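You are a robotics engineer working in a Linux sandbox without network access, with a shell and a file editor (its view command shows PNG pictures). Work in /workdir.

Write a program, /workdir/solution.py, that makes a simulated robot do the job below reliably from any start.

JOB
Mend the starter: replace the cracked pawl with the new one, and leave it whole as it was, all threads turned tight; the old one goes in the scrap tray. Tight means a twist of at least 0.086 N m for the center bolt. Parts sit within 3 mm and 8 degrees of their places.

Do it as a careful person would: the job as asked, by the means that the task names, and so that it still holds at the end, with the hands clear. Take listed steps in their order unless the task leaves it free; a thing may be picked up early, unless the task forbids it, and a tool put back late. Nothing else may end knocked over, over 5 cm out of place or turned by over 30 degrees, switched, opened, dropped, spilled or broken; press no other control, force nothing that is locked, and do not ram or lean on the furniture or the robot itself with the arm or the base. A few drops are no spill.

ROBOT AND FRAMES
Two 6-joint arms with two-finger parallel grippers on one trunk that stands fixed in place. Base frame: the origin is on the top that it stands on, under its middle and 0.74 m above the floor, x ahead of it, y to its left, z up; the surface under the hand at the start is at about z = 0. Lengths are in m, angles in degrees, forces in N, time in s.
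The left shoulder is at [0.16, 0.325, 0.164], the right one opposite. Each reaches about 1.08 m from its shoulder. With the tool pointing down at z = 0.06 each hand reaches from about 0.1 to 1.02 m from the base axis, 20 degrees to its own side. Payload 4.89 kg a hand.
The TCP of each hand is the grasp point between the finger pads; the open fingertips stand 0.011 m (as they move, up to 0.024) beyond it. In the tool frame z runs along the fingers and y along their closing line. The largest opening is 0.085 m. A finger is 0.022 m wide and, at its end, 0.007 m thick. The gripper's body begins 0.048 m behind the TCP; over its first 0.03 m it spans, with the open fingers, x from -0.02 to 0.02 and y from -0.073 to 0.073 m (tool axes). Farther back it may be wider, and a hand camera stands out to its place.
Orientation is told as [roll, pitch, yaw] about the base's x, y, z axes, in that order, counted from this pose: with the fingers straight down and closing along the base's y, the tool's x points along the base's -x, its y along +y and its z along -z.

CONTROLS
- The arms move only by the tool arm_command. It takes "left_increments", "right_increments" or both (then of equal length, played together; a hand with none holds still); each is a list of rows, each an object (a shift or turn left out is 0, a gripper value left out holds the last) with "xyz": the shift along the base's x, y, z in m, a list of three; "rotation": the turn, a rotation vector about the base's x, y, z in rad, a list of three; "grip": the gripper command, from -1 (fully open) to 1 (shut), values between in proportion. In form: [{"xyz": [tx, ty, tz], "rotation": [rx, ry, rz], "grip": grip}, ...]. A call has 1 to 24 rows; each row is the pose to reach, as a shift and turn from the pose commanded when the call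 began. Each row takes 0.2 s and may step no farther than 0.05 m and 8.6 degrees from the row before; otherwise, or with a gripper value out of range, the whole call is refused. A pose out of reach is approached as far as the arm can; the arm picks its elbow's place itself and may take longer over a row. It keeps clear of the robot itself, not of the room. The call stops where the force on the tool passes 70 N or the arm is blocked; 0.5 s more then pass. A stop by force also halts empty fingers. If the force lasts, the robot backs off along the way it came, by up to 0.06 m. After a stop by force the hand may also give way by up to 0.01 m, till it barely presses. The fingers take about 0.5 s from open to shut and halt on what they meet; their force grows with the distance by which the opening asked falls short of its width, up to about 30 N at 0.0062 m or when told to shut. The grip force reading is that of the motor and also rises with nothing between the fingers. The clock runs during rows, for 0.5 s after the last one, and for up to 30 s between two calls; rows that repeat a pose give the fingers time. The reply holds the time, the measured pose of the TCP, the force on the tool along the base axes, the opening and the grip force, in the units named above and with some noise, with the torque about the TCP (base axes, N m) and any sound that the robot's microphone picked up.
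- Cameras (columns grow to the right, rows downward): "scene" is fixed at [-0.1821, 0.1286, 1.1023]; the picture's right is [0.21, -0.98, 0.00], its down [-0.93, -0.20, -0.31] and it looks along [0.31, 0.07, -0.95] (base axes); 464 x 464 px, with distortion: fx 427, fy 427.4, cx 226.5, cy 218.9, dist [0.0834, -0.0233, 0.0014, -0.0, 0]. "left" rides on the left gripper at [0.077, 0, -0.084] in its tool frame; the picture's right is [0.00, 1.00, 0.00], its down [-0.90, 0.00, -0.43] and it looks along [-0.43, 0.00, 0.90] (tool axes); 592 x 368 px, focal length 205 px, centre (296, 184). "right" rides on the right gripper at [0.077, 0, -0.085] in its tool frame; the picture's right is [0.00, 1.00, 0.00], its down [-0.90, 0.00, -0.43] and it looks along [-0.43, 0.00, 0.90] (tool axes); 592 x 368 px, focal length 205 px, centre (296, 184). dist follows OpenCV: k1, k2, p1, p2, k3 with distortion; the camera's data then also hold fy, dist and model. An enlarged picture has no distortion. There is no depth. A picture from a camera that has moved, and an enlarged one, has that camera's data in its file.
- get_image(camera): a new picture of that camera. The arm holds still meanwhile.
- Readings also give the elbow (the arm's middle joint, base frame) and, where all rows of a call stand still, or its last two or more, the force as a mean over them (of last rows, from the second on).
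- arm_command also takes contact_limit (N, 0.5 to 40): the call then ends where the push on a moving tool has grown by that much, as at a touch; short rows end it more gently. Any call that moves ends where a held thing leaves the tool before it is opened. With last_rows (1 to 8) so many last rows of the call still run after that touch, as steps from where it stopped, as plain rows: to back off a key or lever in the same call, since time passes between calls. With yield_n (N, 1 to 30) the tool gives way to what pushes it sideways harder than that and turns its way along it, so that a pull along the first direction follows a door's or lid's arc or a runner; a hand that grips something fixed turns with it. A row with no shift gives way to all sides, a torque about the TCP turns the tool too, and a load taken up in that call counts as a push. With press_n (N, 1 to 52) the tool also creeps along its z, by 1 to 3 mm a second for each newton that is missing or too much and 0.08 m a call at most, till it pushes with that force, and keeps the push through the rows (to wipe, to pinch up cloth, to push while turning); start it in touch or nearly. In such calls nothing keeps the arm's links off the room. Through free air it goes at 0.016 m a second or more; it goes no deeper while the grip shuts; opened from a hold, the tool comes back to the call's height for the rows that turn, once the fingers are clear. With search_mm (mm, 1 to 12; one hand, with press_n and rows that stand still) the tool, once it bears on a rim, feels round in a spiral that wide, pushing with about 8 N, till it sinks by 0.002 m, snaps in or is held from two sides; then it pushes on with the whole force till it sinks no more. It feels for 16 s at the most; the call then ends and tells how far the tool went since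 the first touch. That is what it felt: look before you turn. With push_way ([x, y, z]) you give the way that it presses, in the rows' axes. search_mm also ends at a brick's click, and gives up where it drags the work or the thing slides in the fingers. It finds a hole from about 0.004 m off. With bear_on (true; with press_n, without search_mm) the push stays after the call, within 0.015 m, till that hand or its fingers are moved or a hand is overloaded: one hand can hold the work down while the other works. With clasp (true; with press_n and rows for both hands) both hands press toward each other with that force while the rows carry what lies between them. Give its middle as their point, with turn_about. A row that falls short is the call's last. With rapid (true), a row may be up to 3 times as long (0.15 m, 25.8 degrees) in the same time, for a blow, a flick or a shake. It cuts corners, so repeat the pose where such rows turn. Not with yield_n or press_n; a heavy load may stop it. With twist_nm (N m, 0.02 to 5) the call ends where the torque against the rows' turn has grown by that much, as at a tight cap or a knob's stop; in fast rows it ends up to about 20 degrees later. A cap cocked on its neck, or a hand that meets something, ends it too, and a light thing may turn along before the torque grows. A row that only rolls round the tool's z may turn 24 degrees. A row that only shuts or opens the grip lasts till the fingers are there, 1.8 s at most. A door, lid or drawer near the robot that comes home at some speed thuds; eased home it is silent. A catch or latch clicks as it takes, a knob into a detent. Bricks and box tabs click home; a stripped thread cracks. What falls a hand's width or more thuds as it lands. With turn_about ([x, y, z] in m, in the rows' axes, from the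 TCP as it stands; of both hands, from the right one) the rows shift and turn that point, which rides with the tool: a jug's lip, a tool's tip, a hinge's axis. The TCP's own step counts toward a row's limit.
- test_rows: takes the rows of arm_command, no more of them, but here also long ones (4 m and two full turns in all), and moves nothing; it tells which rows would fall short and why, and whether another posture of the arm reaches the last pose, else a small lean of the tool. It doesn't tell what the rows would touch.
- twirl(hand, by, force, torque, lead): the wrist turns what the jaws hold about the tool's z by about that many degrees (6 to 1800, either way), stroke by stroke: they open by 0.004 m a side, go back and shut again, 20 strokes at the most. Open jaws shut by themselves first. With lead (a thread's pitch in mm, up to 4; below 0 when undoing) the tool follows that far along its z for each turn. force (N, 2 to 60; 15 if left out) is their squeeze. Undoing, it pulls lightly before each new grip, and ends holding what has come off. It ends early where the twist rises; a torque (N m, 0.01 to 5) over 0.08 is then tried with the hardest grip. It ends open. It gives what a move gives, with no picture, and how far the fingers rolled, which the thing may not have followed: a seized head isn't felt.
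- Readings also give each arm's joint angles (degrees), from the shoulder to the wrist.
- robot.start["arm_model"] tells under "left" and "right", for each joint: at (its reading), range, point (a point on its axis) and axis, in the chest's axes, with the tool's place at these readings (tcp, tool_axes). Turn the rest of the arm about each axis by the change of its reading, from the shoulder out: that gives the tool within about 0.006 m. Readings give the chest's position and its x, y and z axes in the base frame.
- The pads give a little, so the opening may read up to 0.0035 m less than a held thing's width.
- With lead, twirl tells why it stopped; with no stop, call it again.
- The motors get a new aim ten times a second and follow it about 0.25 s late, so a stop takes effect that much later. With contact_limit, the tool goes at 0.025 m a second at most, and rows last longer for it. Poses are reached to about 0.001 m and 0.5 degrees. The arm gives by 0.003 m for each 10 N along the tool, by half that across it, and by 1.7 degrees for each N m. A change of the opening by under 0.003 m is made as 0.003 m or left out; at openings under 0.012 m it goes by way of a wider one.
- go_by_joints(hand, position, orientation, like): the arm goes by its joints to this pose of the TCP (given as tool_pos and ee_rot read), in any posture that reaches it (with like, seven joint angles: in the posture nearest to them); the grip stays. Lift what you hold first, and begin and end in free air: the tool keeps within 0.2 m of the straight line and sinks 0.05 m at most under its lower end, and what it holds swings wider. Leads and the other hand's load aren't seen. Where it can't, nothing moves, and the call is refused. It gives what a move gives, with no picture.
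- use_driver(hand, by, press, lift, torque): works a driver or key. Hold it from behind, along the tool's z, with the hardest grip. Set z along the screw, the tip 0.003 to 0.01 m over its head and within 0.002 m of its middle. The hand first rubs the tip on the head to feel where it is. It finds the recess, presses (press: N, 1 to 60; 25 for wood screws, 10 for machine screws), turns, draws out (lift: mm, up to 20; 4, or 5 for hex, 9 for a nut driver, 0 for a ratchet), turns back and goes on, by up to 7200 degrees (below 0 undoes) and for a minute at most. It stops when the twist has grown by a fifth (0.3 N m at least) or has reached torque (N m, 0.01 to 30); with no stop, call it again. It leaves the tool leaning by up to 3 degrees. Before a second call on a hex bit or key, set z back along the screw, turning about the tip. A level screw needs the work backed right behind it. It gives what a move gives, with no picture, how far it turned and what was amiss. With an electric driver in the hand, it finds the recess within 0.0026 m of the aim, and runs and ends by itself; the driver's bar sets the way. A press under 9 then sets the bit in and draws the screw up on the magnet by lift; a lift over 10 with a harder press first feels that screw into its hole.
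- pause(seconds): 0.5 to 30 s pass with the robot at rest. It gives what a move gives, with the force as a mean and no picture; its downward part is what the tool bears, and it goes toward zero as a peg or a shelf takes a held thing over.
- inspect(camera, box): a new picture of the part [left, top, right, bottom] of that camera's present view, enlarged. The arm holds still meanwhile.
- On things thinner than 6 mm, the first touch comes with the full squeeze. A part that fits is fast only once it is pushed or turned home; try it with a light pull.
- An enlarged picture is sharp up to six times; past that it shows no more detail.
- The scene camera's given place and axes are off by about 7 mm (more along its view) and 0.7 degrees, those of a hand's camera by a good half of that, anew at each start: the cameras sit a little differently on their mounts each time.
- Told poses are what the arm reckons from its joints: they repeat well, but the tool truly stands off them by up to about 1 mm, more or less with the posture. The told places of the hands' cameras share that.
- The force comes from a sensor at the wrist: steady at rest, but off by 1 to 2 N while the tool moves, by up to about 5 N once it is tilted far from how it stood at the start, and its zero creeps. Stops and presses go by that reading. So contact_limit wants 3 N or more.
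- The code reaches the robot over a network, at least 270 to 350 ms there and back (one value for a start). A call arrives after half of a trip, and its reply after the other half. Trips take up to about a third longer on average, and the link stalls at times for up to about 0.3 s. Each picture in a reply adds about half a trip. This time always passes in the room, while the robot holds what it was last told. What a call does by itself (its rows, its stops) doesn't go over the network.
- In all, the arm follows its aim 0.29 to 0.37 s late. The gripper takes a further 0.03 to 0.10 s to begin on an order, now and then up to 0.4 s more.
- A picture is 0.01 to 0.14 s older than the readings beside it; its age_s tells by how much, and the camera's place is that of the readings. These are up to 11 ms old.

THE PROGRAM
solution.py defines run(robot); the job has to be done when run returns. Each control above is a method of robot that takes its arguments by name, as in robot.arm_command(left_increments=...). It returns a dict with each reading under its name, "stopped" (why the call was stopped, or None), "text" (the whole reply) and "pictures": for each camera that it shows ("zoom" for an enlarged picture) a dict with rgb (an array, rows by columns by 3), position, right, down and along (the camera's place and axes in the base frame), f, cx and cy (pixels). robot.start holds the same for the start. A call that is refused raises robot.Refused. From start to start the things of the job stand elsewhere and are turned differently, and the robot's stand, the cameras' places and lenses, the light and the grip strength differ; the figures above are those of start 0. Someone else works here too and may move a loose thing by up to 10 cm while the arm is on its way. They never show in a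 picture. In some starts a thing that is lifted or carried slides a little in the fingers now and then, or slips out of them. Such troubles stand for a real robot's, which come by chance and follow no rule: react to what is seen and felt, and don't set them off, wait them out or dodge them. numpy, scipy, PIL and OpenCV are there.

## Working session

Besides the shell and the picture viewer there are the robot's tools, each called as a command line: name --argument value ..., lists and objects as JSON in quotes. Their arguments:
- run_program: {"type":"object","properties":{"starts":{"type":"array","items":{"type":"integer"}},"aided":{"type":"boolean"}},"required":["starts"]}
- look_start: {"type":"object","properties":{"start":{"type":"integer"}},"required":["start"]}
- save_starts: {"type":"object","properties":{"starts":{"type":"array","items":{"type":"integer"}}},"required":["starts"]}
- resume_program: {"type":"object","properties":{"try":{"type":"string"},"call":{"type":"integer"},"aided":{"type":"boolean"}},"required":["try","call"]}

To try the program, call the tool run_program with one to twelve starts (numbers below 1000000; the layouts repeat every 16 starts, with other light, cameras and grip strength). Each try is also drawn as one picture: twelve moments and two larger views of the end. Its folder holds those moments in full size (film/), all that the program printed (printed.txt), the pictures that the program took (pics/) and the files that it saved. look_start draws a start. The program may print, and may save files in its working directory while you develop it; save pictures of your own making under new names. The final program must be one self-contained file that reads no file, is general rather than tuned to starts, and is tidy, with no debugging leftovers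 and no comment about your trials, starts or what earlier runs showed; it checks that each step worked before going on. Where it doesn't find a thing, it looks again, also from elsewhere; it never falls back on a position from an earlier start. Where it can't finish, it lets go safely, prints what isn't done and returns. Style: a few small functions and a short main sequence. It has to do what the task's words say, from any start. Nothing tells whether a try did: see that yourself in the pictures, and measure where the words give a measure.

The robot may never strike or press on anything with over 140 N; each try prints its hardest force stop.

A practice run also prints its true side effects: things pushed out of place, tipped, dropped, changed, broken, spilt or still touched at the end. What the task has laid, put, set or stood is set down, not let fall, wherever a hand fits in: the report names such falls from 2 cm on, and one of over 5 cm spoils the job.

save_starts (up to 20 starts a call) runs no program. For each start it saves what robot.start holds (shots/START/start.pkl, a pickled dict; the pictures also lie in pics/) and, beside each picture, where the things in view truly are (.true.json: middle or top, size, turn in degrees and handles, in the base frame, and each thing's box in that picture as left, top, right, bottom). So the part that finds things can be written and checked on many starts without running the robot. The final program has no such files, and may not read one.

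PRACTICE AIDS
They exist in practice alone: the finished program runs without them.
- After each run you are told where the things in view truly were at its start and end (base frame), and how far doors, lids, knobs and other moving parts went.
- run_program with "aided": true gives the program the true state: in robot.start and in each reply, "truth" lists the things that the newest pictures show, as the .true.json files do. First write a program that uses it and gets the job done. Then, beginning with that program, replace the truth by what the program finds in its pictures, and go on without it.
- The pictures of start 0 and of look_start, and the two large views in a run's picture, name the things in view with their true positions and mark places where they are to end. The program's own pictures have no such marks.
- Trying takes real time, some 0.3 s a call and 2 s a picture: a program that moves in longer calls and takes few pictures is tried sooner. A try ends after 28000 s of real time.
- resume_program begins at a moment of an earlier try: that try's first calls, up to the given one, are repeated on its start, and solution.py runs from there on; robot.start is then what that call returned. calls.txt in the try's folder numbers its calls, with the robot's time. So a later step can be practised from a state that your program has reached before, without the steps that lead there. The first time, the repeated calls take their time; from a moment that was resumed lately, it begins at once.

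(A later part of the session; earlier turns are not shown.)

```bash
cd /workdir; cat src/e_job.py
```

```text
# ---------------------------------------------------------------- finding things

FLAT = (1.5 * MM, 1.5 * MM, 0.2 * MM, 4, 0.3, 0.3)      # how far a first guess may be off
LEANING = (3 * MM, 3 * MM, 5 * MM, 8, 10, 10)
PATIENCE = 2000     # after so many seconds no wide search is begun


def lies_flat(thing, T):
    return tilt_of(T) < 3 and thing.foot(T)[2, 3] < 0.003


def sits(part, T, seat):
    return tilt_of(T) < 5 and norm((part.foot(T) - seat)[:3, 3]) < 0.002


class Bench:
    """Where the things are, and which hand works among them; the other one is parked."""

    def __init__(self, robot):
        self.robot, self.places, self.held, self.mishaps = robot, {}, None, 0
        self.hand, self.idle = (Hand(robot, name, self.places) for name in ('left', 'right'))
        self.surveys = []               # the pictures of each look over the whole bench
        self.misses = []                # the grips that failed since a part was last taken

    def use(self, hand):
        if hand is self.idle:
            self.hand.park()
            self.hand, self.idle = self.idle, self.hand
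        if hand.mount is CAMERA:
            hand.travel(hand.lookout)
            hand.calibrate()

    def either_hand(self):
        for hand in (self.hand, self.idle):
            self.use(hand)
            yield hand

    def survey(self, things):
        """Looks over the whole bench and notes roughly where these things are."""
        for hand in sorted((self.hand, self.idle), key=lambda hand: -hand.side * hand.pose[1, 3]):
            hand.park()
        views = [View(self.robot.inspect(camera='scene', box=[0, 0, 464, 464])['pictures']['zoom'])]
        across = spot(views, STARTER)[1, 3] * self.hand.side < 0
        self.use(self.hand if across else self.idle)
        self.hand.jaws(0)
        for turn in (0, 90, 180):
            self.hand.travel(self.hand.lookout @ pose(yaw=turn * self.hand.side))
            views.append(self.hand.look(self.hand.pose[:3, 3] * (1, 1, 0), 1))
        self.surveys.append(views)
        for thing in things:
            self.note(thing, spot(views, thing) @ pose(yaw=yaw_of(self.places.get(thing, pose()))))

    def strays(self):
        """Where the bench was bare at the first survey and is not at the last, though nothing is known there."""
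        spots, patch = grid((0.1, 0, 0), 0.35, 0.004), at(np.vstack([circle(radius, 8) for radius in (2, 5, 8)]), 4)
        first, last = (np.max([view.share('bare', spots, patch) for view in self.surveys[i]], 0) for i in (0, -1))
        change, found = (first - last) * (abs(spots[:, 0] - 0.1) < 0.25), []
        for thing, T in self.places.items():
            change[thing.distance(T, spots + (0, 0, 0.006)) < 0.004] = 0
        while len(found) < 5 and change.max() > 0.2:
            found.append(pose(*spots[change.argmax()]))
            change[norm(spots - spots[change.argmax()], axis=1) < 0.04] = 0
        return found

    def load(self, thing):
        """The parts that lie on a thing."""
        T, radius = self.places.get(thing), {STARTER: 0.075, TRAY: 0.06, PLATE: 0.012}.get(thing, 0)
        return [part for part, P in self.others(thing)
                if T is not None and part.grips and apart(P, T) < radius and P[2, 3] > T[2, 3] + 0.007]

    def note(self, thing, T):
        for part in self.load(thing):
            self.places[part] = T @ inv(self.places[thing]) @ self.places[part]
        self.places[thing] = T

    def has_missed(self, grip):
        return any(apart(grip, miss) < 0.006 and abs(grip[:3, 1] @ miss[:3, 1]) > 0.8 for miss in self.misses)

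    def others(self, thing):
        return [item for item in self.places.items() if item[0] is not thing]

    def accept(self, thing, views, poses, least, *slacks):
        """Notes the pose that fits the pictures, if one does; a later slack has to give a clearly better fit."""
        fits = [best_fit(views, thing, poses, slack, self.others(thing)) for slack in slacks]
        score, T = fits[np.argmax([score - 0.04 * i for i, (score, _) in enumerate(fits)])]
        if score > least:
            self.note(thing, T)
        return score > least

    def see(self, thing, view=None):
        """Measures where exactly a thing is that should be in view; tells whether it is there."""
        T = self.places[thing]
        view = view or self.hand.look(T[:3, 3], max(thing.radius + 0.012, 0.035))
        turns = {PLATE: [0], WASHER: [0], BOLT: range(-30, 30, 5)}.get(thing, range(-10, 11, 2))
        rests = [pose(yaw=turn) @ pose(*-T[:3, 3]) @ T for turn in turns]
        found = search(view, thing, rests, grid(T[:3, 3], 0.006, MM), MM, self.others(thing))
        return self.accept(thing, [view], [T] + found[:2], 0.75, (MM, MM, 0.2 * MM, 2, 0.3, 0.3))

    def guesses(self, thing, view, centre, half):
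        """The likeliest poses of a thing within `half` of the centre, going by one picture."""
        places = grid(centre[:3, 3] * (1, 1, 0), half, 1.5 * MM)
        rests = thing.rests or [pose(yaw=yaw_of(self.places[thing]) + turn) for turn in range(-60, 60, 2)]
        if thing.grips:
            for base, level in ((TRAY, 0.004), (STARTER, 0.026)):
                gap = base.distance(self.places[base], places + (0, 0, 0.002))
                places = np.vstack([places[gap > 0], places[gap < thing.radius / 2] + (0, 0, level)])
            for other, place in self.others(thing):
                if thing is not PLATE and other not in ON_PLATE:
                    places = places[other.distance(place, places + (0, 0, 0.007)) > 0.002]
        return search(view, thing, rests, places, 1.5 * MM)[:8] if len(places) else []

    def reachable(self, goals, start, widths=(0.085,), part=None, sweep=0):
        """Those poses, the easiest first, that the working hand can get to without meeting a thing."""
        shapes = [fingers_shape(width) for width in widths]
        points = np.vstack([points for fingers in shapes for points in (fingers.points[::3], fingers.corners)])
        balls = np.vstack([np.c_[points, np.full(len(points), MM)], HAND_BALLS[2:], WRIST_BALL])
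        free = (T for T in self.hand.ranked(goals, start, sweep)
                if all((other.distance(place, apply(T, balls[:, :3])) > balls[:, 3]).all()
                       for other, place in self.others(part)))
        return (T for T in itertools.islice(free, 8) if self.hand.route(T, sweep) is not None)

    def stand_over(self, place, away_from):
        """Brings a hand to where it looks down on the place from a new side; tells whether one gets there."""
        stations = [pose(*place[:2, 3]) @ T for T in turned([pose(0.035, 0, 0.125)], 30)]
        stations = [T for T in stations if all(apart(T, former) > 0.04 for former in away_from)] or stations
        for hand in self.either_hand():
            for station in self.reachable(stations, hand.pose):
                hand.jaws(0.085)
                hand.travel(station)
                return True
        return False

    def seek(self, thing, centre, half):
        """Looks for a thing within `half` of the centre: from three sides, unless it is large and lies flat."""
        stations, views = [], []
        if thing in ON_PLATE:
            found = [self.places[PLATE] @ ON_PLATE[thing] @ pose(yaw=yaw) for yaw in range(0, 60, 10)]
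        else:
            found = [self.places[thing]]
        while len(views) < 3 and self.stand_over(centre, stations):
            stations.append(self.hand.pose)
            views.append(self.hand.look(centre[:3, 3] * (1, 1, 0), thing.radius + half))
            likely = self.guesses(thing, views[-1], centre, half)
            found += likely
            if likely and thing not in ON_PLATE and self.accept(thing, views[-1:], likely, 0.88, FLAT):
                if lies_flat(thing, self.places[thing]):
                    return True
        return len(views) > 1 and self.accept(thing, views, found, 0.8, FLAT, LEANING)

    def areas(self, thing):
        """Where to look for a thing, and how widely; the whole round twice, with a new survey between."""
        for _ in range(2):
            believed = self.places.get(thing, self.places.get(PLATE))
            yield believed, 0.05
            if self.hand.reply['clock'] > PATIENCE:
                return
            yield from ((stray, 0.03) for stray in self.strays())
            yield from ((self.places[STARTER], 0.07), (believed, 0.11))
            self.survey([thing] if thing in LOOKS else [])

    def locate(self, thing):
        """Finds a thing and returns its pose."""
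        if thing in self.load(STARTER):
            self.locate(STARTER)
            if self.see(thing):
                return self.places[thing]
        for centre, half in self.areas(thing):
            if self.seek(thing, centre, half) and (half < 0.1 or self.seek(thing, self.places[thing], 0.02)):
                return self.places[thing]
        raise Trouble(f'the {thing.name} is not to be found')

    def free_spots(self, part):
        """Places with bare bench to set the part down, turned anew: near it, towards the bench's middle."""
        spots, T = grid((0.1, 0, 0), 0.3, 0.015), self.places[part]
        patch = at(np.vstack([circle(radius) for radius in range(6, 46, 6)]), 0)
        free = np.max([view.share('bare', spots, patch) for view in self.surveys[-1]], 0) > 0.96
        for stray in self.strays():
            free &= norm(spots - stray[:3, 3], axis=1) > 0.075
        for other, place in self.others(part):
            if other not in self.load(part):
                free &= other.distance(place, spots) > 0.06
        spots = sorted(spots[free], key=lambda spot: norm(spot - (0.18, 0, 0)) + 0.8 * norm(spot - T[:3, 3]))
        return [pose(*spot, yaw_of(T) + turn) for spot in spots[:60:2] for turn in range(45, 316, 30)]


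# ---------------------------------------------------------------- handling parts

HOVER = 0.022       # how far above a grip the hand stops to take a close look
PLAY = 0.012        # how much wider than a part the jaws open
SQUEEZE = {PLATE: 0.023}    # a full grip on the plate's hub that cannot close on the washer above it
HEAVY = 4.5         # N: more than any part weighs, less than the starter
TIP = 58            # a part that lies on its side falls onto its face when set down at this slant
SLANTED = pose(yaw=90) @ pose(0.0035, 0, 0.0062, pitch=-35) @ pose(z=0.024)     # a grip that rights a lying bolt


def ways_to_move(bench, part, spots, tip, anyhow):
    """Pairs of the working hand's poses for taking the part and for setting it on one of the spots."""
    T, foot = bench.places[part], part.foot(bench.places[part])
    proper, askew = ([foot @ grip for grip in grips] for grips in (part.grips, turned(part.grips[:1], 15)))
    if part is BOLT and tip and tilt_of(T) < 140:
        proper = [foot @ SLANTED]
    elif tilt_of(T) > LEAN:
        proper = [S for S in proper if abs(S[:3, 1] @ T[:3, 2]) < 0.25 and (not tip or S[:3, 0] @ T[:3, 2] < 0.3)]
    elif part is BOLT:
        proper = [S @ pose(z=0.019) for S in proper]       # a standing bolt is taken by its head
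    proper, askew = ([S for S in grips if not bench.has_missed(S)] or grips for grips in (proper, askew))
    near, widths = bench.hand.pose, [part.width + PLAY, part.width]
    starts = (bench.reachable(askew, near, widths + [0.025, 0.01], part) if anyhow
              else bench.reachable(proper, near, widths, part))
    for start in starts:
        grip = inv(foot) @ start
        if tip:
            grip = upright(grip) @ pose(pitch=TIP)
            corners = apply(grip @ inv(start) @ T, part.corners)
            lowest = corners[corners[:, 2] < corners[:, 2].min() + 0.0025]
            grip = pose(*-lowest[:, :2].mean(0), 0.003 - lowest[:, 2].min()) @ grip
        for end in itertools.islice(bench.reachable([spot @ grip for spot in spots], start, widths, part), 1):
            yield start, end


def plan(bench, part, spots, tip=False, anyhow=False):
    """The roomier of the first two ways in which a hand can move the part to one of the spots, or None."""
    for hand in bench.either_hand():
        ways = list(itertools.islice(ways_to_move(bench, part, spots, tip, anyhow), 2))
        if ways:
            return min(ways, key=lambda way: round(sum(hand.crowding(hand.config(T)) for T in way)))


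def line_up_stack(hand, goal):
    """Pinches plate, washer and bolt from one stand and crosswise onto one axis; tells whether all were felt."""
    wide, felt = hand.width, True
    for turn in (np.copysign(90, -hand.config(goal)[3]), 0):
        hand.go(above(goal @ pose(yaw=turn), HOVER))
        for height, width in ((0, 0.03), (0.0097, 0.021), (0.019, 0.0135)):
            if hand.feel(above(goal @ pose(yaw=turn), height)) > 0.003:
                return False
            felt &= abs(hand.jaws(0) - width) < 0.003
            hand.jaws(width + PLAY)
        hand.jaws(wide)
    return felt


def lift(bench, height, tare):
    """Raises the held part; lets it go again if it sticks or takes the starter along."""
    hand, part, low = bench.hand, bench.held[0], bench.hand.pose
    if hand.feel(above(hand.aim, height), limit=12) > 0.008 or hand.burden - tare > HEAVY:
        hand.feel(low)
        release(bench)
        raise Stuck(f'the {part.name} does not come up')


def pick(bench, part, start):
    """Takes the part with the hand at about `start`, after a close look unless it has tumbled."""
    hand, grip = bench.hand, inv(part.foot(bench.places[part])) @ start
    hand.jaws(part.width + PLAY)
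    hand.travel(above(start, HOVER))
    if tilt_of(bench.places[part]) < 5 and not bench.see(part):
        raise Trouble(f'the {part.name} is not where it was')
    T = bench.places[part]
    goal, askew = part.foot(T) @ grip, not any(np.allclose(grip, proper, atol=0.01) for proper in part.grips)
    tare = hand.burden
    bench.misses.append(goal)
    if part is PLATE and lies_flat(part, T) and len(bench.load(part)) == 2 and not line_up_stack(hand, goal):
        raise Trouble('the washer or the bolt is not on the plate')
    hand.go(above(goal, 0.014))
    least = 0.008 if askew else part.width - 0.003
    if hand.feel(goal) > 0.003 or not least < hand.jaws(SQUEEZE.get(part, 0)) < part.width + 0.003:
        raise Trouble(f'the {part.name} is not in the jaws')
    hand.held_width, bench.held = hand.width, (part, inv(goal) @ T)
    lift(bench, HOVER, tare)
    bench.misses.clear()


def aim(bench, base, seat):
    """Looks at the base and the held part; returns the hand's pose that brings the part to the seat."""
    hand, (part, held) = bench.hand, bench.held
    bench.note(part, hand.pose @ held)
    if not bench.see(base):
        raise Trouble(f'the {base.name} is not where it was')
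    bench.note(part, hand.pose @ held)
    if bench.see(part):
        bench.held = part, inv(hand.pose) @ bench.places[part]
    if part is PLATE and not stack_in_line(bench):
        raise Trouble('the washer or the bolt has shifted on the plate')
    return upright(bench.places[base]) @ seat @ inv(part.foot(bench.places[part])) @ upright(hand.pose)


def put(bench, end):
    """Sets the held part down with the hand at `end`; on the starter or tray it takes aim first."""
    hand, (part, held) = bench.hand, bench.held
    base = next((base for base in (STARTER, TRAY) if apart(end, bench.places[base]) < 0.05), None)
    seat = base and inv(upright(bench.places[base])) @ part.foot(end @ held)
    hand.travel(above(end, HOVER))
    for offset in np.vstack([(0, 0), (0, 0), circle(0.8 * MM, 4)])[:6 if base else 1]:
        goal, tare = (aim(bench, base, seat) if base else end) @ pose(*offset), hand.burden
        if base is STARTER:
            hand.settle(above(goal, 0.018))
        if hand.feel(above(goal, -0.002)) > 0.004 and base is STARTER and part is PLATE:
            hand.follow([hand.aim] * 5, press_n=8, search_mm=2)     # feels for the post
        if (hand.pose - goal)[2, 3] < (0.002 if base is STARTER else 0.005):
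            return release(bench)
        lift(bench, HOVER - (hand.pose - goal)[2, 3], tare)
    raise Trouble(f'the {part.name} does not go down')


def release(bench):
    """Opens the jaws and draws them up."""
    hand = bench.hand
    if bench.held:
        T = hand.pose @ bench.held[1]
        bench.note(bench.held[0], above(T, min(0.04 - T[2, 3], 0)))     # a part that slipped is not in mid-air
    bench.held = None
    hand.jaws(hand.width + PLAY)
    hand.go(above(hand.pose, HOVER if tilt_of(hand.pose) < 10 else 0.07))


def let_go(bench):
    """After a mishap: sets down whatever is still in the jaws, and looks the bench over."""
    hand = bench.hand
    bench.mishaps += 1
    with contextlib.suppress(Trouble):
        hand.note(bench.robot.pause(seconds=1))
        if hand.held_width:
            part, held = bench.held
            bench.note(part, hand.pose @ held)
            grip = inv(part.foot(bench.places[part])) @ upright(hand.pose)
            ends = [spot @ grip for spot in bench.free_spots(part) if apart(spot, hand.pose) > 0.05]
            for end in itertools.islice(bench.reachable(ends, hand.pose, [hand.width], part), 1):
                hand.travel(above(end, 0.005))
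    if hand.held_width or hand.shut and hand.width > 0.005:
        hand.feel(above(hand.pose, 0.02 - hand.pose[2, 3]))
    release(bench)
    hand.rise(CLEAR_Z)
    bench.survey([])


def make_room(bench, part):
    """Sets aside the nearest loose part that may keep the fingers from this one."""
    T = bench.places[part]
    for other, place in sorted(bench.others(part), key=lambda item: apart(item[1], T)):
        if other.grips and apart(place, T) < other.radius + part.width and not in_stack(bench, other):
            way = plan(bench, other, bench.free_spots(other))
            if way:
                pick(bench, other, way[0])
                return put(bench, way[1])


def bring(bench, part, base, seats, is_there):
    """Brings the part to a seat on the base; by way of the bench if it must be set right or handed over."""
    if base:
        bench.locate(base)
    bench.locate(part)
    for _ in range(8):
        if is_there(bench.places[part]):
            return
        T, way = bench.places[part], None
        spots = [bench.places[base] @ seat for seat in seats] if base else bench.free_spots(part)
        if base in (TRAY, None) or tilt_of(T) < 3 and part not in bench.load(STARTER):
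            way = plan(bench, part, spots)
        elif tilt_of(T) > LEAN:
            way = plan(bench, part, spots if part is BOLT and tilt_of(T) < 140 else bench.free_spots(part), tip=True)
        way = way or plan(bench, part, bench.free_spots(part))
        way = way or part not in ON_PLATE and plan(bench, part, bench.free_spots(part), anyhow=True)
        if not way:
            make_room(bench, part)
            raise Trouble(f'there was no room to take the {part.name}')
        pick(bench, part, way[0])
        put(bench, way[1])
        if tilt_of(bench.places[part]) > 5 or not bench.see(part):
            bench.locate(part)
    raise Trouble(f'the {part.name} does not get to its place')


# ---------------------------------------------------------------- the bolt

TIGHT = 0.12        # N m, with a margin


def touch_bolt(bench, sweep):
    """Sets the shut jaws on the bolt, free to turn by `sweep`; returns how far its head stands proud."""
    starts = [upright(bench.places[STARTER]) @ T for T in turned([pose(z=CLEAR_Z)], 15)]
    for hand in bench.either_hand():
        for start in bench.reachable(starts, hand.pose, sweep=sweep):
            hand.jaws(0.06)
            hand.travel(start)
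            if not bench.see(STARTER):
                bench.locate(STARTER)
                raise Trouble('the starter is not where it was')
            hand.jaws(0)
            flush = pose(*bench.places[STARTER][:2, 3], BOLT_TOP + finger_reach(0), yaw_of(start))
            hand.go(above(flush, 0.011))
            hand.feel(above(flush, -0.004))
            return (hand.pose - flush)[2, 3]
    raise Trouble('the bolt is out of reach')


def press_turn(hand, degrees):
    """Turns the touched bolt by bearing on its head, which also pins the starter down.

    The fingertips slip before the thread is strained. Returns how far the wrist turned till the twist was tight.
    """
    start, press = hand.aim, {'press_n': 30, 'bear_on': True}
    hand.follow([hand.aim] * 14, **press)
    hand.follow([hand.aim @ pose(yaw=yaw) for yaw in np.linspace(0, degrees, 22)], twist_nm=TIGHT, **press)
    free = wrap(yaw_of(hand.pose) - yaw_of(start))
    if abs(degrees - free) > 10:
        hand.follow([hand.aim @ pose(yaw=yaw) for yaw in np.linspace(0, degrees - free, 22)], **press)
    hand.go(above(start @ pose(yaw=degrees), 0.025))
    return abs(free)


def twirl(hand, turns):
    """Takes the touched bolt by its flats and twirls it in, or out; returns what the robot felt."""
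    top = hand.aim
    hand.go(above(top, 0.004))
    hand.jaws(0.024)
    hand.feel(above(top, -0.006))
    felt = hand.note(hand.robot.twirl(hand=hand.name, by=360 * turns, lead=np.sign(turns), force=20))
    if felt and hand.width < 0.016:
        hand.feel(above(hand.pose, -0.006))
    hand.jaws(0.03)
    hand.go(pose(*top[:2, 3], CLEAR_Z, yaw_of(hand.pose)))
    return felt or ''


# ---------------------------------------------------------------- the job

def in_stack(bench, part):
    """Whether the washer or the bolt is known to be in its place on the plate."""
    return (part in bench.load(PLATE) and apart(bench.places[part], bench.places[PLATE]) < 0.0045
            and tilt_of(bench.places[part]) < 25)


def missing_from_plate(bench):
    """Looks at the plate; returns which of the washer and the bolt are not in their places on it."""
    plate, load = bench.places[PLATE], bench.load(PLATE)
    elsewhere = {part: T for part, T in bench.places.items() if part not in load}
    loose = 0.006 * sits(PLATE, plate, bench.places[STARTER] @ PLATE_SEAT)
    bench.places.update({WASHER: plate @ ON_PLATE[WASHER], BOLT: above(plate @ ON_PLATE[BOLT], loose)})
    view = bench.hand.look(bench.places[WASHER][:3, 3], 0.035)
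    for part in (BOLT, WASHER):
        if not bench.see(part, view):
            del bench.places[part]
            bench.places.update({part: elsewhere[part]} if part in elsewhere else {})
        if in_stack(bench, BOLT):
            break
    return [part for part in ON_PLATE if not in_stack(bench, part)]


def stack_in_line(bench):
    """Whether the washer and the bolt lie well enough on the plate's axis to meet the post."""
    if missing_from_plate(bench):
        return False
    return not bench.see(WASHER) or apart(bench.places[WASHER], bench.places[PLATE]) < 0.002


def straighten_stack(bench):
    """Nudges whatever steel lies on the plate back to its middle; tells whether there was any."""
    hand, plate = bench.hand, bench.places[PLATE]
    view = hand.look(plate[:3, 3], 0.035)
    if view.read(view.tints['grey'], apply(plate, at(circle(9), 15))).mean() > 0.15:
        for goal in bench.reachable([plate @ grip for grip in PLATE.grips], hand.pose, [0.06], PLATE):
            hand.jaws(0.06)
            hand.travel(above(goal, HOVER))
            line_up_stack(hand, goal)
            bench.locate(PLATE)
            return True
    return False


def size_up(bench):
    """find the starter, the new pawl and the tray"""
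    bench.places.clear()
    bench.survey(list(LOOKS))
    bench.places[PLATE] = bench.locate(STARTER) @ PLATE_SEAT
    bench.places.update({part: bench.places[PLATE] @ T for part, T in ON_PLATE.items()})


def slacken_bolt(bench):
    """slacken the center bolt"""
    bench.flush = touch_bolt(bench, 60)
    press_turn(bench.hand, 60)


def undo_bolt(bench):
    """unscrew the center bolt"""
    for _ in range(5):
        touch_bolt(bench, 180)
        if 'come off' in twirl(bench.hand, -3.3):
            return bench.places.update({BOLT: above(bench.places[PLATE] @ ON_PLATE[BOLT], 0.006)})
    raise Trouble('the bolt does not come out')


def find_pawls(bench):
    """tell the cracked pawl from the sound one, which is the whiter"""
    starter = bench.locate(STARTER)
    view = bench.hand.look(starter[:3, 3], 0.06)
    toes = np.array([apply(starter @ seat, np.array([0.017, 0.001, 0.012])) for seat in turned([PAWL_SEAT], 60)])
    turn = 60 * view.read(cv2.blur(view.rgb[..., 2], (7, 7)), toes).argmax()
    half = turn % 120 * 3           # the three ears look alike: it is the pawls that tell the starter's turn
    starter = bench.places[STARTER] = starter @ pose(yaw=turn - half)
    bench.seats = {NEW_PAWL: pose(yaw=half + 180) @ PAWL_SEAT, GOOD_PAWL: pose(yaw=half) @ PAWL_SEAT}
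    for pawl, seat in zip((OLD_PAWL, GOOD_PAWL), bench.seats.values()):
        bench.places[pawl] = starter @ seat @ pawl.rests[0]


def lift_plate(bench):
    """set the friction plate aside with its washer and bolt"""
    try:
        bring(bench, PLATE, None, [], lambda T: lies_flat(PLATE, T))
    except Stuck:
        if sits(PLATE, bench.places[PLATE], bench.places[STARTER] @ PLATE_SEAT):
            undo_bolt(bench)
        raise
    missing = missing_from_plate(bench)
    if missing and straighten_stack(bench):
        missing = missing_from_plate(bench)
    if len(missing) == 2:
        bring(bench, BOLT, None, [], lambda T: apart(T, bench.places[PLATE]) > 0.03)
    for part in missing:
        bring(bench, part, PLATE, turned([pose(z=0.012)], 15), lambda T: in_stack(bench, part))


def scrap_old_pawl(bench):
    """put the cracked pawl in the scrap tray"""
    seats = [pose(x, y, 0.004, yaw) for x in (-0.025, 0, 0.025) for y in (-0.018, 0, 0.018)
             for yaw in range(0, 360, 30)]
    bring(bench, OLD_PAWL, TRAY, seats, lambda T: OLD_PAWL in bench.load(TRAY) and T[2, 3] < 0.02)


def seat_pawls(bench):
    """set the new pawl on its pin"""
    for pawl, seat in bench.seats.items():
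        bring(bench, pawl, STARTER, [seat], lambda T: sits(pawl, T, bench.places[STARTER] @ seat))


def refit_plate(bench):
    """put the friction plate, washer and bolt back"""
    if bench.mishaps:
        lift_plate(bench)
        seat_pawls(bench)
    bring(bench, PLATE, STARTER, turned([PLATE_SEAT], 30),
          lambda T: sits(PLATE, T, bench.places[STARTER] @ PLATE_SEAT))
    if missing_from_plate(bench):
        raise Trouble('the stack came apart')


def tighten_bolt(bench):
    """tighten the center bolt"""
    for _ in range(10):
        proud = touch_bolt(bench, -180) - bench.flush
        if proud > 0.9 * MM:
            twirl(bench.hand, min(proud / MM - 0.4, 3))
        elif press_turn(bench.hand, -150) < 30:
            return
    raise Trouble('the bolt does not get tight')


STEPS = [size_up, slacken_bolt, undo_bolt, find_pawls, lift_plate, scrap_old_pawl, seat_pawls, refit_plate,
         tighten_bolt]


def attempt(bench, step, tries=6):
    """Does a step, again after a mishap; tells whether it is done."""
    for _ in range(tries):
        try:
            step(bench)
            return True
        except (Trouble, bench.robot.Refused) as trouble:
            print(f'While trying to {step.__doc__}: {trouble}.')
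            with contextlib.suppress(Trouble, bench.robot.Refused):
                let_go(bench)
    return False


def run(robot):
    bench = Bench(robot)
    left = list(itertools.dropwhile(lambda step: attempt(bench, step), STEPS))
    with contextlib.suppress(Trouble, robot.Refused):
        bench.hand.park()
    print('Not done: ' + '; '.join(step.__doc__ for step in left) + '.' if left else 'The starter is mended.')
```

```bash
cd /workdir; cat src/d_hand.py; cat e14.py; cat src/dbg.py
```

```text
# ---------------------------------------------------------------- moving

CAMERA = pose(-0.077, 0, 0.0845, 90, 0, 154.5)      # in the hand's frame, as built
LOW_Z = 0.064       # at this height of the TCP a held part passes over the starter's rim and the tray,
POST_Z = 0.088      # at this one over the starter's bare post;
CLEAR_Z = 0.115     # at this one the fingers pass over its bolt,
HIGH_Z = 0.33       # and at this one over the leaflet
# Balls (x, y, z, radius) that wrap the hand, in its frame.
HAND_BALLS = np.array([(0, -0.04, 0, 0.02), (0, 0.04, 0, 0.02), (0, -0.045, 0.06, 0.035),
                       (0, 0.045, 0.06, 0.035), (-0.077, 0, 0.095, 0.035), (0, 0, 0.15, 0.045),
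                       (0, 0, 0.25, 0.05)])
WRIST_BALL = (0, 0, 0.29, 0.11)


class Hand:
    """One arm. For planning, its upright poses are (x, y, z, twist of the wrist)."""

    def __init__(self, robot, name, places):
        self.robot, self.name, self.places = robot, name, places
        self.side = 1 if name == 'left' else -1
        self.home = pose(0.27, 0.86 * self.side, HIGH_Z, 90 * self.side)
        self.lookout = pose(0.22, 0, HIGH_Z, 90 * self.side)
        self.mount, self.held_width, self.shut = CAMERA, None, False
        self.aim = np.zeros((4, 4))     # the pose last commanded, as far as it is known
        self.note(robot.start)

    def note(self, reply):
        self.reply, self.width = reply, reply[self.name + '_gripper_width']
        self.burden = -reply[self.name + '_force'][2]
        self.pose = pose(*reply[self.name + '_tool_pos'], *reply[self.name + '_ee_rot'][::-1])
        error = abs(self.aim - self.pose)
        if error[:3, 3].max() > 1.5 * MM or error.max() > 0.02:
            self.aim = self.pose
        if self.held_width and self.width < self.held_width - 4 * MM:
            self.held_width = None
            raise Trouble('a part slipped out of the fingers')
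        return reply['stopped']

    def rows(self, poses):
        axes = Rotation.from_matrix([T[:3, :3] for T in (self.aim, *poses)])
        turns, summed = (axes[1:] * axes[0].inv()).as_rotvec(), (axes[1:] * axes[:-1].inv()).as_rotvec().cumsum(0)
        turns = np.where(norm(summed, axis=1, keepdims=True) < 3.1, turns, summed)
        return {self.name + '_increments': [{'xyz': (T - self.aim)[:3, 3].tolist(), 'rotation': turn.tolist()}
                                            for T, turn in zip(poses, turns)]}

    def follow(self, poses, **options):
        """Goes through the poses; returns why it stopped short, if it did."""
        for i in range(0, len(poses), 22):
            reply = self.robot.arm_command(**self.rows(poses[i:i + 22]), **options)
            self.aim = goal = poses[i:i + 22][-1]
            if self.note(reply) or norm((goal - self.pose)[:3, 3]) > 0.02:
                return reply['stopped'] or 'out of reach'
            self.aim = 0.7 * self.aim + 0.3 * self.pose

    def line(self, goal, step):
        shift = (goal - self.aim)[:3, 3]
        start, end = Rotation.from_matrix([self.aim[:3, :3], goal[:3, :3]])
        turn = (end * start.inv()).as_rotvec()
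        n = int(max(norm(shift) / step, np.degrees(norm(turn)) / 7)) + 1
        poses, shares = np.repeat([goal], n, 0), np.arange(1 - n, 1)[:, None] / n
        poses[:, :3, 3] += shares * shift
        poses[:, :3, :3] = (Rotation.from_rotvec(shares * turn) * end).as_matrix()
        return poses

    def go(self, goal):
        """Moves straight to the goal through free air."""
        if self.follow(self.line(goal, 0.015 if self.held_width else 0.04)):
            raise Trouble('the arm was held up')

    def rise(self, z):
        self.go(above(self.pose, max(z - self.pose[2, 3], 0)))

    def settle(self, goal):
        """Comes down to the goal, again if need be: the joints stick in smaller moves."""
        self.go(goal)
        for _ in range(3):
            if apart(goal, self.pose) > 0.3 * MM:
                self.go(above(goal, 0.004))
                self.go(goal)

    def feel(self, goal, limit=4):
        """Moves gently to the goal or to the first touch; returns the way left."""
        self.follow(self.line(goal, 2 * MM), contact_limit=limit)
        return norm((goal - self.pose)[:3, 3])

    def jaws(self, width):
        self.held_width, self.shut = None, width == 0
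        rows = [{'grip': float(np.clip(1 - 2 * width / 0.085, -1, 1))}]
        self.note(self.robot.arm_command(**{self.name + '_increments': rows}))
        return self.width

    def heading(self, ways):
        """The direction of the arm's plane when the TCP is at these places."""
        x, y = ways[..., 0] - 0.06, ways[..., 1] - 0.42 * self.side
        return np.degrees(np.arctan2(y, x) + self.side * np.arcsin(np.minimum(0.133 / np.hypot(x, y), 1)))

    def config(self, T):
        return np.r_[T[:3, 3], wrap(yaw_of(T) - self.heading(T[:3, 3]))]

    def crowding(self, configs):
        """A cost for being near the leaflet, the robot's pole, the arm's own base or a wall shelf."""
        heading = self.heading(configs)
        arm = np.array([(-0.1, 0.127 * self.side, 0.242, 0.065), (-0.25, 0.127 * self.side, 0.33, 0.05)])
        from_base = norm(configs[..., :2] - (0.06, 0.42 * self.side), axis=-1)
        cost = (np.maximum(0.235 - from_base, 0) / 0.01) ** 2
        for balls, yaw in ((HAND_BALLS, heading + configs[..., 3]), (arm, heading)):
            c, s = np.cos(np.radians(yaw))[..., None], np.sin(np.radians(yaw))[..., None]
            bx, by, bz, radius = balls.T
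            points = configs[..., None, :3] + np.stack([c * bx - s * by, s * bx + c * by, bz + 0 * c], -1)
            x, y, z = np.moveaxis(points, -1, 0)
            pole = np.hypot(x - np.clip(x, -0.09, np.where(z < 0.15, 0.05, 0)), y) - 0.035
            wall = np.where(z + radius > 0.5, 0.35, 0.42) - abs(x)
            near = (np.maximum(radius + 0.04 - pole, 0) ** 2 + np.maximum(radius - wall, 0) ** 2) / 0.02 ** 2
            if LEAFLET in self.places:
                gap = LEAFLET.distance(self.places[LEAFLET], points) - radius
                near += (np.maximum(0.035 - gap, 0) / 0.004) ** 2
            cost += near.sum(-1)
        return cost

    def floor(self, places):
        """The least height of the TCP for crossing these places; parts are carried no higher than need be."""
        if not self.held_width:
            return CLEAR_Z
        return np.interp(norm(places[..., :2] - self.places[STARTER][:2, 3], axis=-1), [0.045, 0.1], [POST_Z, LOW_Z])

    def routes(self, goal):
        """Ways to the goal, best first: up, across by at most one waypoint, and down."""
        start, end, ways = self.config(self.pose), self.config(goal), []
        for z in (LOW_Z, 0.2, HIGH_Z) if LEAFLET in self.places else (HIGH_Z,):
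            a, b = (np.r_[c[:2], max(c[2], z, self.floor(c)), c[3]] for c in (start, end))
            middle = (a + b) / 2
            level = z if self.held_width else middle[2]
            vias = [(x, y * self.side) for x in (0.12, 0.16, 0.2, 0.25, 0.3) for y in (-0.12, 0, 0.12, 0.35)]
            ways += [[start, a, np.r_[via, level, twist], b, end] for via in [middle[:2]] + vias
                     for twist in (a[3], middle[3], b[3], -120, 0, 120)]
        ways = np.array(ways)
        shares = np.linspace(0, 1, 9)[1:, None]
        dense = (ways[:, :-1, None] * (1 - shares) + ways[:, 1:, None] * shares).reshape(len(ways), -1, 4)
        length = norm(np.diff(dense, axis=1, prepend=ways[:, :1]) * (1, 1, 1, 0.001), axis=2)
        cost = (length * (1 + 5 * dense[..., 2] * bool(self.held_width) + self.crowding(dense))).sum(1)
        return ways[np.argsort(cost)]

    def poses(self, way, step, turn):
        """Poses along the way, at most `step` and `turn` apart."""
        fine = np.vstack([np.linspace(a, b, 60) for a, b in zip(way, way[1:])])
        fine[:, 3] += self.heading(fine)
        if self.held_width:
            fine[60:180, 2] = np.maximum(way[2][2], self.floor(fine[60:180]))
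        moves = np.diff(fine, axis=0, prepend=fine[:1])
        clock = np.cumsum(np.maximum(norm(moves[:, :3], axis=1) / step, abs(moves[:, 3]) / turn))
        legs = np.r_[0, clock[59::60]]
        ticks = np.concatenate([np.linspace(a, b, int(b - a + 1.99))[1:] for a, b in zip(legs, legs[1:])])
        return [pose(*(np.interp(t, clock, column) for column in fine.T)) for t in np.r_[ticks, legs[-1]]]

    def route(self, goal, sweep=0):
        """A way that the robot can follow to the goal, where it can then turn by `sweep`; or None."""
        then = [goal @ pose(yaw=sweep * share) for share in (0.25, 0.5, 0.75, 1)]
        for way in self.routes(goal)[:16:4]:
            rows = self.rows(self.poses(way, 0.16, 45)[-20:] + then)
            if 'every row is in reach' in self.robot.test_rows(**rows)['text']:
                return way

    def ranked(self, goals, start, sweep=0):
        """The goals within the wrist's range: first those with room around them and near the start."""
        configs = np.reshape([self.config(T) for T in goals], (-1, 4))
        swept = configs[:, None] + np.linspace(0, sweep, 5)[:, None] * (0, 0, 0, 1)
        twist = abs(swept[..., 3]).max(1)
        cost = self.crowding(swept).mean(1) + norm((configs - self.config(start)) * (20, 20, 0, 0.01), axis=1)
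        return [goals[i] for i in np.argsort(cost + np.maximum(twist - 130, 0) / 15)
                if twist[i] < (162 if tilt_of(goals[i]) < LEAN else 90)]

    def travel(self, goal):
        """Goes round what is in the way to the goal, and lightly down the last stretch."""
        way = self.route(goal)
        if way is None:
            raise Trouble('there is no way for the arm')
        if tilt_of(self.pose) > 0.8:
            self.rise(0.06)
            self.go(upright(self.pose))
        if self.follow(self.poses(way[:-1], 0.025 if self.held_width else 0.045, 7.5)):
            raise Trouble('the arm was held up')
        last = (self.floor(goal[:3, 3]) if tilt_of(goal) < 5 else CLEAR_Z) - goal[2, 3]
        self.go(above(goal, max(last, 0)))
        if last > MM and self.follow(self.line(goal, 5 * MM), contact_limit=6):
            raise Trouble('something is in the way')

    def park(self):
        """Draws back from the wall, rises and swings out to the side."""
        if apart(self.pose, self.home) > 0.01:
            if LEAFLET not in self.places:
                self.go(pose(min(self.pose[0, 3], 0.3), *self.pose[1:3, 3], yaw_of(self.pose)))
            self.travel(self.home)

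    def look(self, point, half):
        """A picture from the hand's camera that shows at least `half` around the point."""
        self.note(self.robot.pause(seconds=0.5))
        x, y, z = apply(inv(self.pose @ self.mount), point)
        h = np.clip(204.7 * half / z, 31, 184)
        w = h * 592 / 368
        u, v = np.clip(296 + 204.7 * x / z, w, 592 - w), np.clip(184 + 204.7 * y / z, h, 368 - h)
        reply = self.robot.inspect(camera=self.name, box=[float(k) for k in (u - w, v - h, u + w, v + h)])
        return View(reply['pictures']['zoom'], self.pose @ self.mount, [(fingers_shape(self.width), self.pose)])

    def calibrate(self):
        """Measures how the camera sits on its mount from a picture of the fingers."""
        for width in (0.07, 0.06, 0.08):
            fingers = fingers_shape(self.jaws(width))
            view = self.look(self.pose[:3, 3], 0.038)
            view.screens, rests = [], [pose(z=z * MM, yaw=yaw_of(self.pose)) for z in range(-12, 13)]
            found = search(view, fingers, rests, grid(self.pose[:3, 3], 0.011, 0.7 * MM), 0.7 * MM)
            score, T = best_fit([view], fingers, found[:3], (MM, MM, MM, 0.4, 0.4, 0.4))
            if score > 0.85:
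                self.mount = inv(T) @ view.camera
                return
        raise Trouble('the camera does not show the fingers')



import random
CAP=2300
STARTS={16: [0.184, 0.173], 17: [0.16, 0.223], 18: [0.036, -0.176], 19: [0.058, -0.179], 20: [0.174, 0.141], 21: [0.068, 0.161], 22: [0.13, -0.175], 23: [0.043, -0.195], 24: [0.173, 0.022], 25: [0.044, -0.17], 26: [0.043, 0.2], 27: [0.011, -0.174]}
DROP=[None,0]
_travel=Hand.travel
def state(): return ' '.join('%s %s t%g'%(n.split()[-1][0],np.round(np.array(SPY.truth[n]['centre'])*1000).astype(int).tolist(),SPY.truth[n]['tilt']) for n in ('friction plate','spacer washer','center bolt'))
def _t(h,goal):
    if DROP[0] is not None and h.held_width and abs(h.held_width-0.03)<0.002:
        S=h.places[STARTER]
        if (apart(goal,S)<0.02)==DROP[1]:
            f,DROP[0]=DROP[0],None
            way=h.route(goal); ps=h.poses(way[:-1],0.025,7.5)
            i=min(range(len(ps)),key=lambda i:abs(apart(ps[i],S)-f)+(ps[i][2,3]<0.075))
            h.follow(ps[:i+1]); d=1000*apart(h.pose,S)
            h.jaws(0.036); h.robot.pause(seconds=1); h.jaws(0); h.look(h.pose[:3,3],1)
            print('drop%d %.0f t%.0f'%(DROP[1],d,SPY.last['clock']),state())
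            raise Trouble('DROP')
    return _travel(h,goal)
Hand.travel=_t
SHIFT=[None]
_lu=line_up_stack
def line_up_stack(h,goal):
    r=_lu(h,goal)
    if SHIFT[0] is not None and r:
        (turn,d),SHIFT[0]=SHIFT[0],None
        g=goal@pose(yaw=np.copysign(turn,-h.config(goal)[3]))@pose(y=d*MM); wide=h.width
        h.go(above(g,HOVER)); h.feel(above(g,0.0097)); h.jaws(0); h.jaws(wide); h.go(above(g,HOVER)); h.go(above(goal,HOVER)); print('shift',turn,d)
    return r
def lay_bolt(b,pawl,r):
    b.locate(PLATE); way=plan(b,PLATE,b.free_spots(PLATE)); h=b.hand
    h.jaws(0.03); h.travel(above(way[0],0.035)); h.feel(above(way[0],0.019)); h.jaws(0); h.feel(above(way[0],0.06),12)
    S=b.places[STARTER]@b.seats[pawl]
    ends=[above(S@pose(0,-r*MM,0,yaw),0.0495) for yaw in (0,180)]
    end=next(T for T in h.ranked(ends,h.pose) if h.route(above(T,0.05)) is not None)
    h.travel(above(end,0.05)); h.feel(end); h.jaws(0.017); h.go(above(end,0.03)); h.look(h.pose[:3,3],1); print('laid t%.0f'%SPY.last['clock'],state())
    let_go(b)
def exp(robot):
    c=SPY.truth['recoil starter']['centre']; k=min(STARTS,key=lambda k:np.hypot(c[0]-STARTS[k][0],c[1]-STARTS[k][1]))
    SHIFT[0]={16:(90,4),19:(0,3),22:(90,-3)}.get(k)
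    DROP[:]={23:(0.015,0),24:(0.03,0),25:(0.045,0),26:(0.025,1),27:(0.05,1)}.get(k,(None,0))
    b=Bench(robot)
    for s in STEPS[:8]:
        if s is STEPS[7] and k in (17,18,20,21): lay_bolt(b,NEW_PAWL if k%2 else GOOD_PAWL,16 if k<19 else 18)
        if not attempt(b,s): print('FAILED',s.__name__); break
    b.hand.look(b.hand.pose[:3,3],1); print(state())


# ================= development only
import json as _json, time as _time, pickle as _pickle, traceback as _tb, sys as _sys
def six(T):
    e=Rotation.from_matrix(T[:3,:3]).as_euler('xyz',degrees=True); return np.round(np.r_[T[:3,3]*1000,e[::-1]],1).tolist()
_LOG=open('log.txt','w')
def log(*a):
    print('[%d %.0f]'%(SPY.n,SPY.last['clock']),*a,file=_LOG,flush=True)
CAP=1800
class Spy:
    def __init__(s,robot):
        s.robot=robot; s.start=robot.start; s.Refused=robot.Refused; s.n=0; s.log={}; s.last=dict(robot.start); s.truth={}; s.take(robot.start)
    def take(s,r):
        for t in r.get('truth',[]) or []: s.truth[t['name']]=t
    def __getattr__(s,name):
        f=getattr(s.robot,name)
        def g(**k):
            if s.last['clock']>CAP: raise RuntimeError('CAP')
            r=f(**k); s.take(r)
            s.n+=1
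            if name!='test_rows': s.last.update({a:b for a,b in r.items() if a.startswith(('left_','right_','clock'))})
            if name!='test_rows' and r.get('stopped'): log('   stop:',str(r['stopped'])[:130])
            for l in r.get('text','').split('\n'):
                if 'sound' in l[:12] or 'heard' in l: log('   SOUND',l[:100]); print('SOUND',s.last['clock'],l[:80])
            return r
        return g
_NAMES={STARTER:'recoil starter',TRAY:'scrap tray',PLATE:'friction plate',OLD_PAWL:'cracked pawl',NEW_PAWL:'new pawl',GOOD_PAWL:'starter pawl',BOLT:'center bolt',WASHER:'spacer washer'}
def tru(*names):
    return ' '.join('%s %s y%g t%g;'%(n.split()[-1],np.round(np.array(t['centre'])*1000).astype(int).tolist(),t['yaw'],t['tilt']) for n in names for t in [SPY.truth.get(n)] if t and 'centre' in t)
def _wrap(owner,name,show):
    f=owner[name] if isinstance(owner,dict) else getattr(owner,name)
    def g(*a,**k):
        t=_time.process_time(); r=f(*a,**k); m=show(r,*a,**k)
        if m is not None: log(name,m,'(%.0fs)'%(_time.process_time()-t) if _time.process_time()-t>3 else '')
        return r
    g.__name__=name
    if isinstance(owner,dict): owner[name]=g
    else: setattr(owner,name,g)
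_NV=[0]
def _fitlog(r,views,shape,poses,slack,others=()):
    view=views[-1]
    _NV[0]+=1
    _pickle.dump(dict(rgb=cv2.imencode('.png',view.rgb.astype('uint8'))[1],camera=view.camera,matrix=view.matrix,focus=view.focus,shape=shape.name,T=r[1],T0=poses[0],score=r[0],
        screens=[(abs(s.corners[8,1]) if 0 else getattr(s,'w',None),T) for s,T in view.screens],others=[(s.name,T) for s,T in others],truth=dict(SPY.truth)),open('v%03d.pkl'%_NV[0],'wb'))
    return 'v%d %s %.2f %s | %s'%(_NV[0],shape.name,r[0],six(r[1]),tru(_NAMES.get(shape,'')))
_fs=fingers_shape
def fingers_shape(w):
    s=_fs(w); s.w=w; return s
_wrap(globals(),'best_fit',_fitlog)
_wrap(Hand,'feel',lambda r,h,*a,**k:'left %.1f at %s F %s'%(r*1000,six(h.pose),h.reply[h.name+'_force']))
_wrap(Hand,'jaws',lambda r,h,w:'%.1f gf %s'%(r*1000,h.reply[h.name+'_grip_force']) if w in (0,0.023) and r>0.002 else None)
_wrap(Hand,'travel',lambda r,h,T:'%s %s tw %.0f crowd %.1f'%(h.name,six(h.pose)[:4],h.config(h.pose)[3],h.crowding(h.config(h.pose))))
_wrap(Hand,'route',lambda r,h,T,*a:'NONE %s %s'%(h.name,six(T)[:4]) if r is None else None)
_wrap(globals(),'touch_bolt',lambda r,*a:'%.1f | %s'%(r*1000,tru('center bolt','spacer washer','friction plate','recoil starter')))
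_wrap(globals(),'press_turn',lambda r,*a:'%.0f'%(r,))
_wrap(globals(),'plan',lambda r,b,part,spots,*a,**k:'%s %s %s %s'%(part.name,a,k,r and (six(r[0]),six(r[1]))))
_at=attempt
def attempt(bench,step,tries=6):
    import io
    with contextlib.redirect_stdout(io.StringIO()) as f: r=_at(bench,step,tries)
    t=f.getvalue()
    if t: print(step.__name__+':','|'.join(l.split(': ')[-1][:34] for l in t.strip().split('\n')))
    return r
_Ti=Trouble.__init__
def _ti(s,*a):
    _Ti(s,*a); log('TROUBLE',*a,tru('center bolt','spacer washer','friction plate','new pawl','cracked pawl'))
Trouble.__init__=_ti
def _step(f):
    def g(bench):
        log('=====',f.__name__)
        _pickle.dump(dict(places={s.name:T for s,T in bench.places.items()},hand=bench.hand.name,mounts={h.name:(None if h.mount is CAMERA else h.mount) for h in(bench.hand,bench.idle)},
            seat=getattr(bench,'seats',{}).get(NEW_PAWL),flush=getattr(bench,'flush',0),n=SPY.n,surveys=[[(v.rgb.astype('uint8'),v.camera,v.matrix,v.focus) for v in vs] for vs in bench.surveys[:1]+bench.surveys[1:][-1:]]),open('state_%s.pkl'%f.__name__,'wb'))
        return f(bench)
    g.__name__=f.__name__; g.__doc__=f.__doc__
    return g
STEPS[:]=map(_step,STEPS)
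def restore(robot,path):
    d=_pickle.load(open(path,'rb')); robot.start=robot.pause(seconds=0.5); b=Bench(robot); S={s.name:s for s in globals().values() if isinstance(s,Shape)}
    b.places.update({S[n]:T for n,T in d['places'].items()}); b.seats=d['seat'] is not None and {NEW_PAWL:d['seat'],GOOD_PAWL:pose(yaw=180)@d['seat']}; b.flush=d.get('flush',0)
    if b.hand.name!=d['hand']: b.hand,b.idle=b.idle,b.hand
    for h in (b.hand,b.idle):
        if d['mounts'][h.name] is not None: h.mount=d['mounts'][h.name]
    for vs in d['surveys']:
        b.surveys.append([])
        for rgb,cam,m,f in vs:
            v=View.__new__(View); v.rgb=np.float32(rgb); v.camera=cam; v.eye=cam[:3,3]; v.matrix=m; v.focus=f; v.screens=[]; b.surveys[-1].append(v)
    return b
_run=run
def run(robot):
    global SPY
    SPY=Spy(robot)
    try: globals().get('exp',_run)(SPY)
    except Exception: log(_tb.format_exc()); print('CRASH',_tb.format_exc()[-200:])
    print('end',SPY.last['clock'],'cpu %.0f'%_time.process_time())
```

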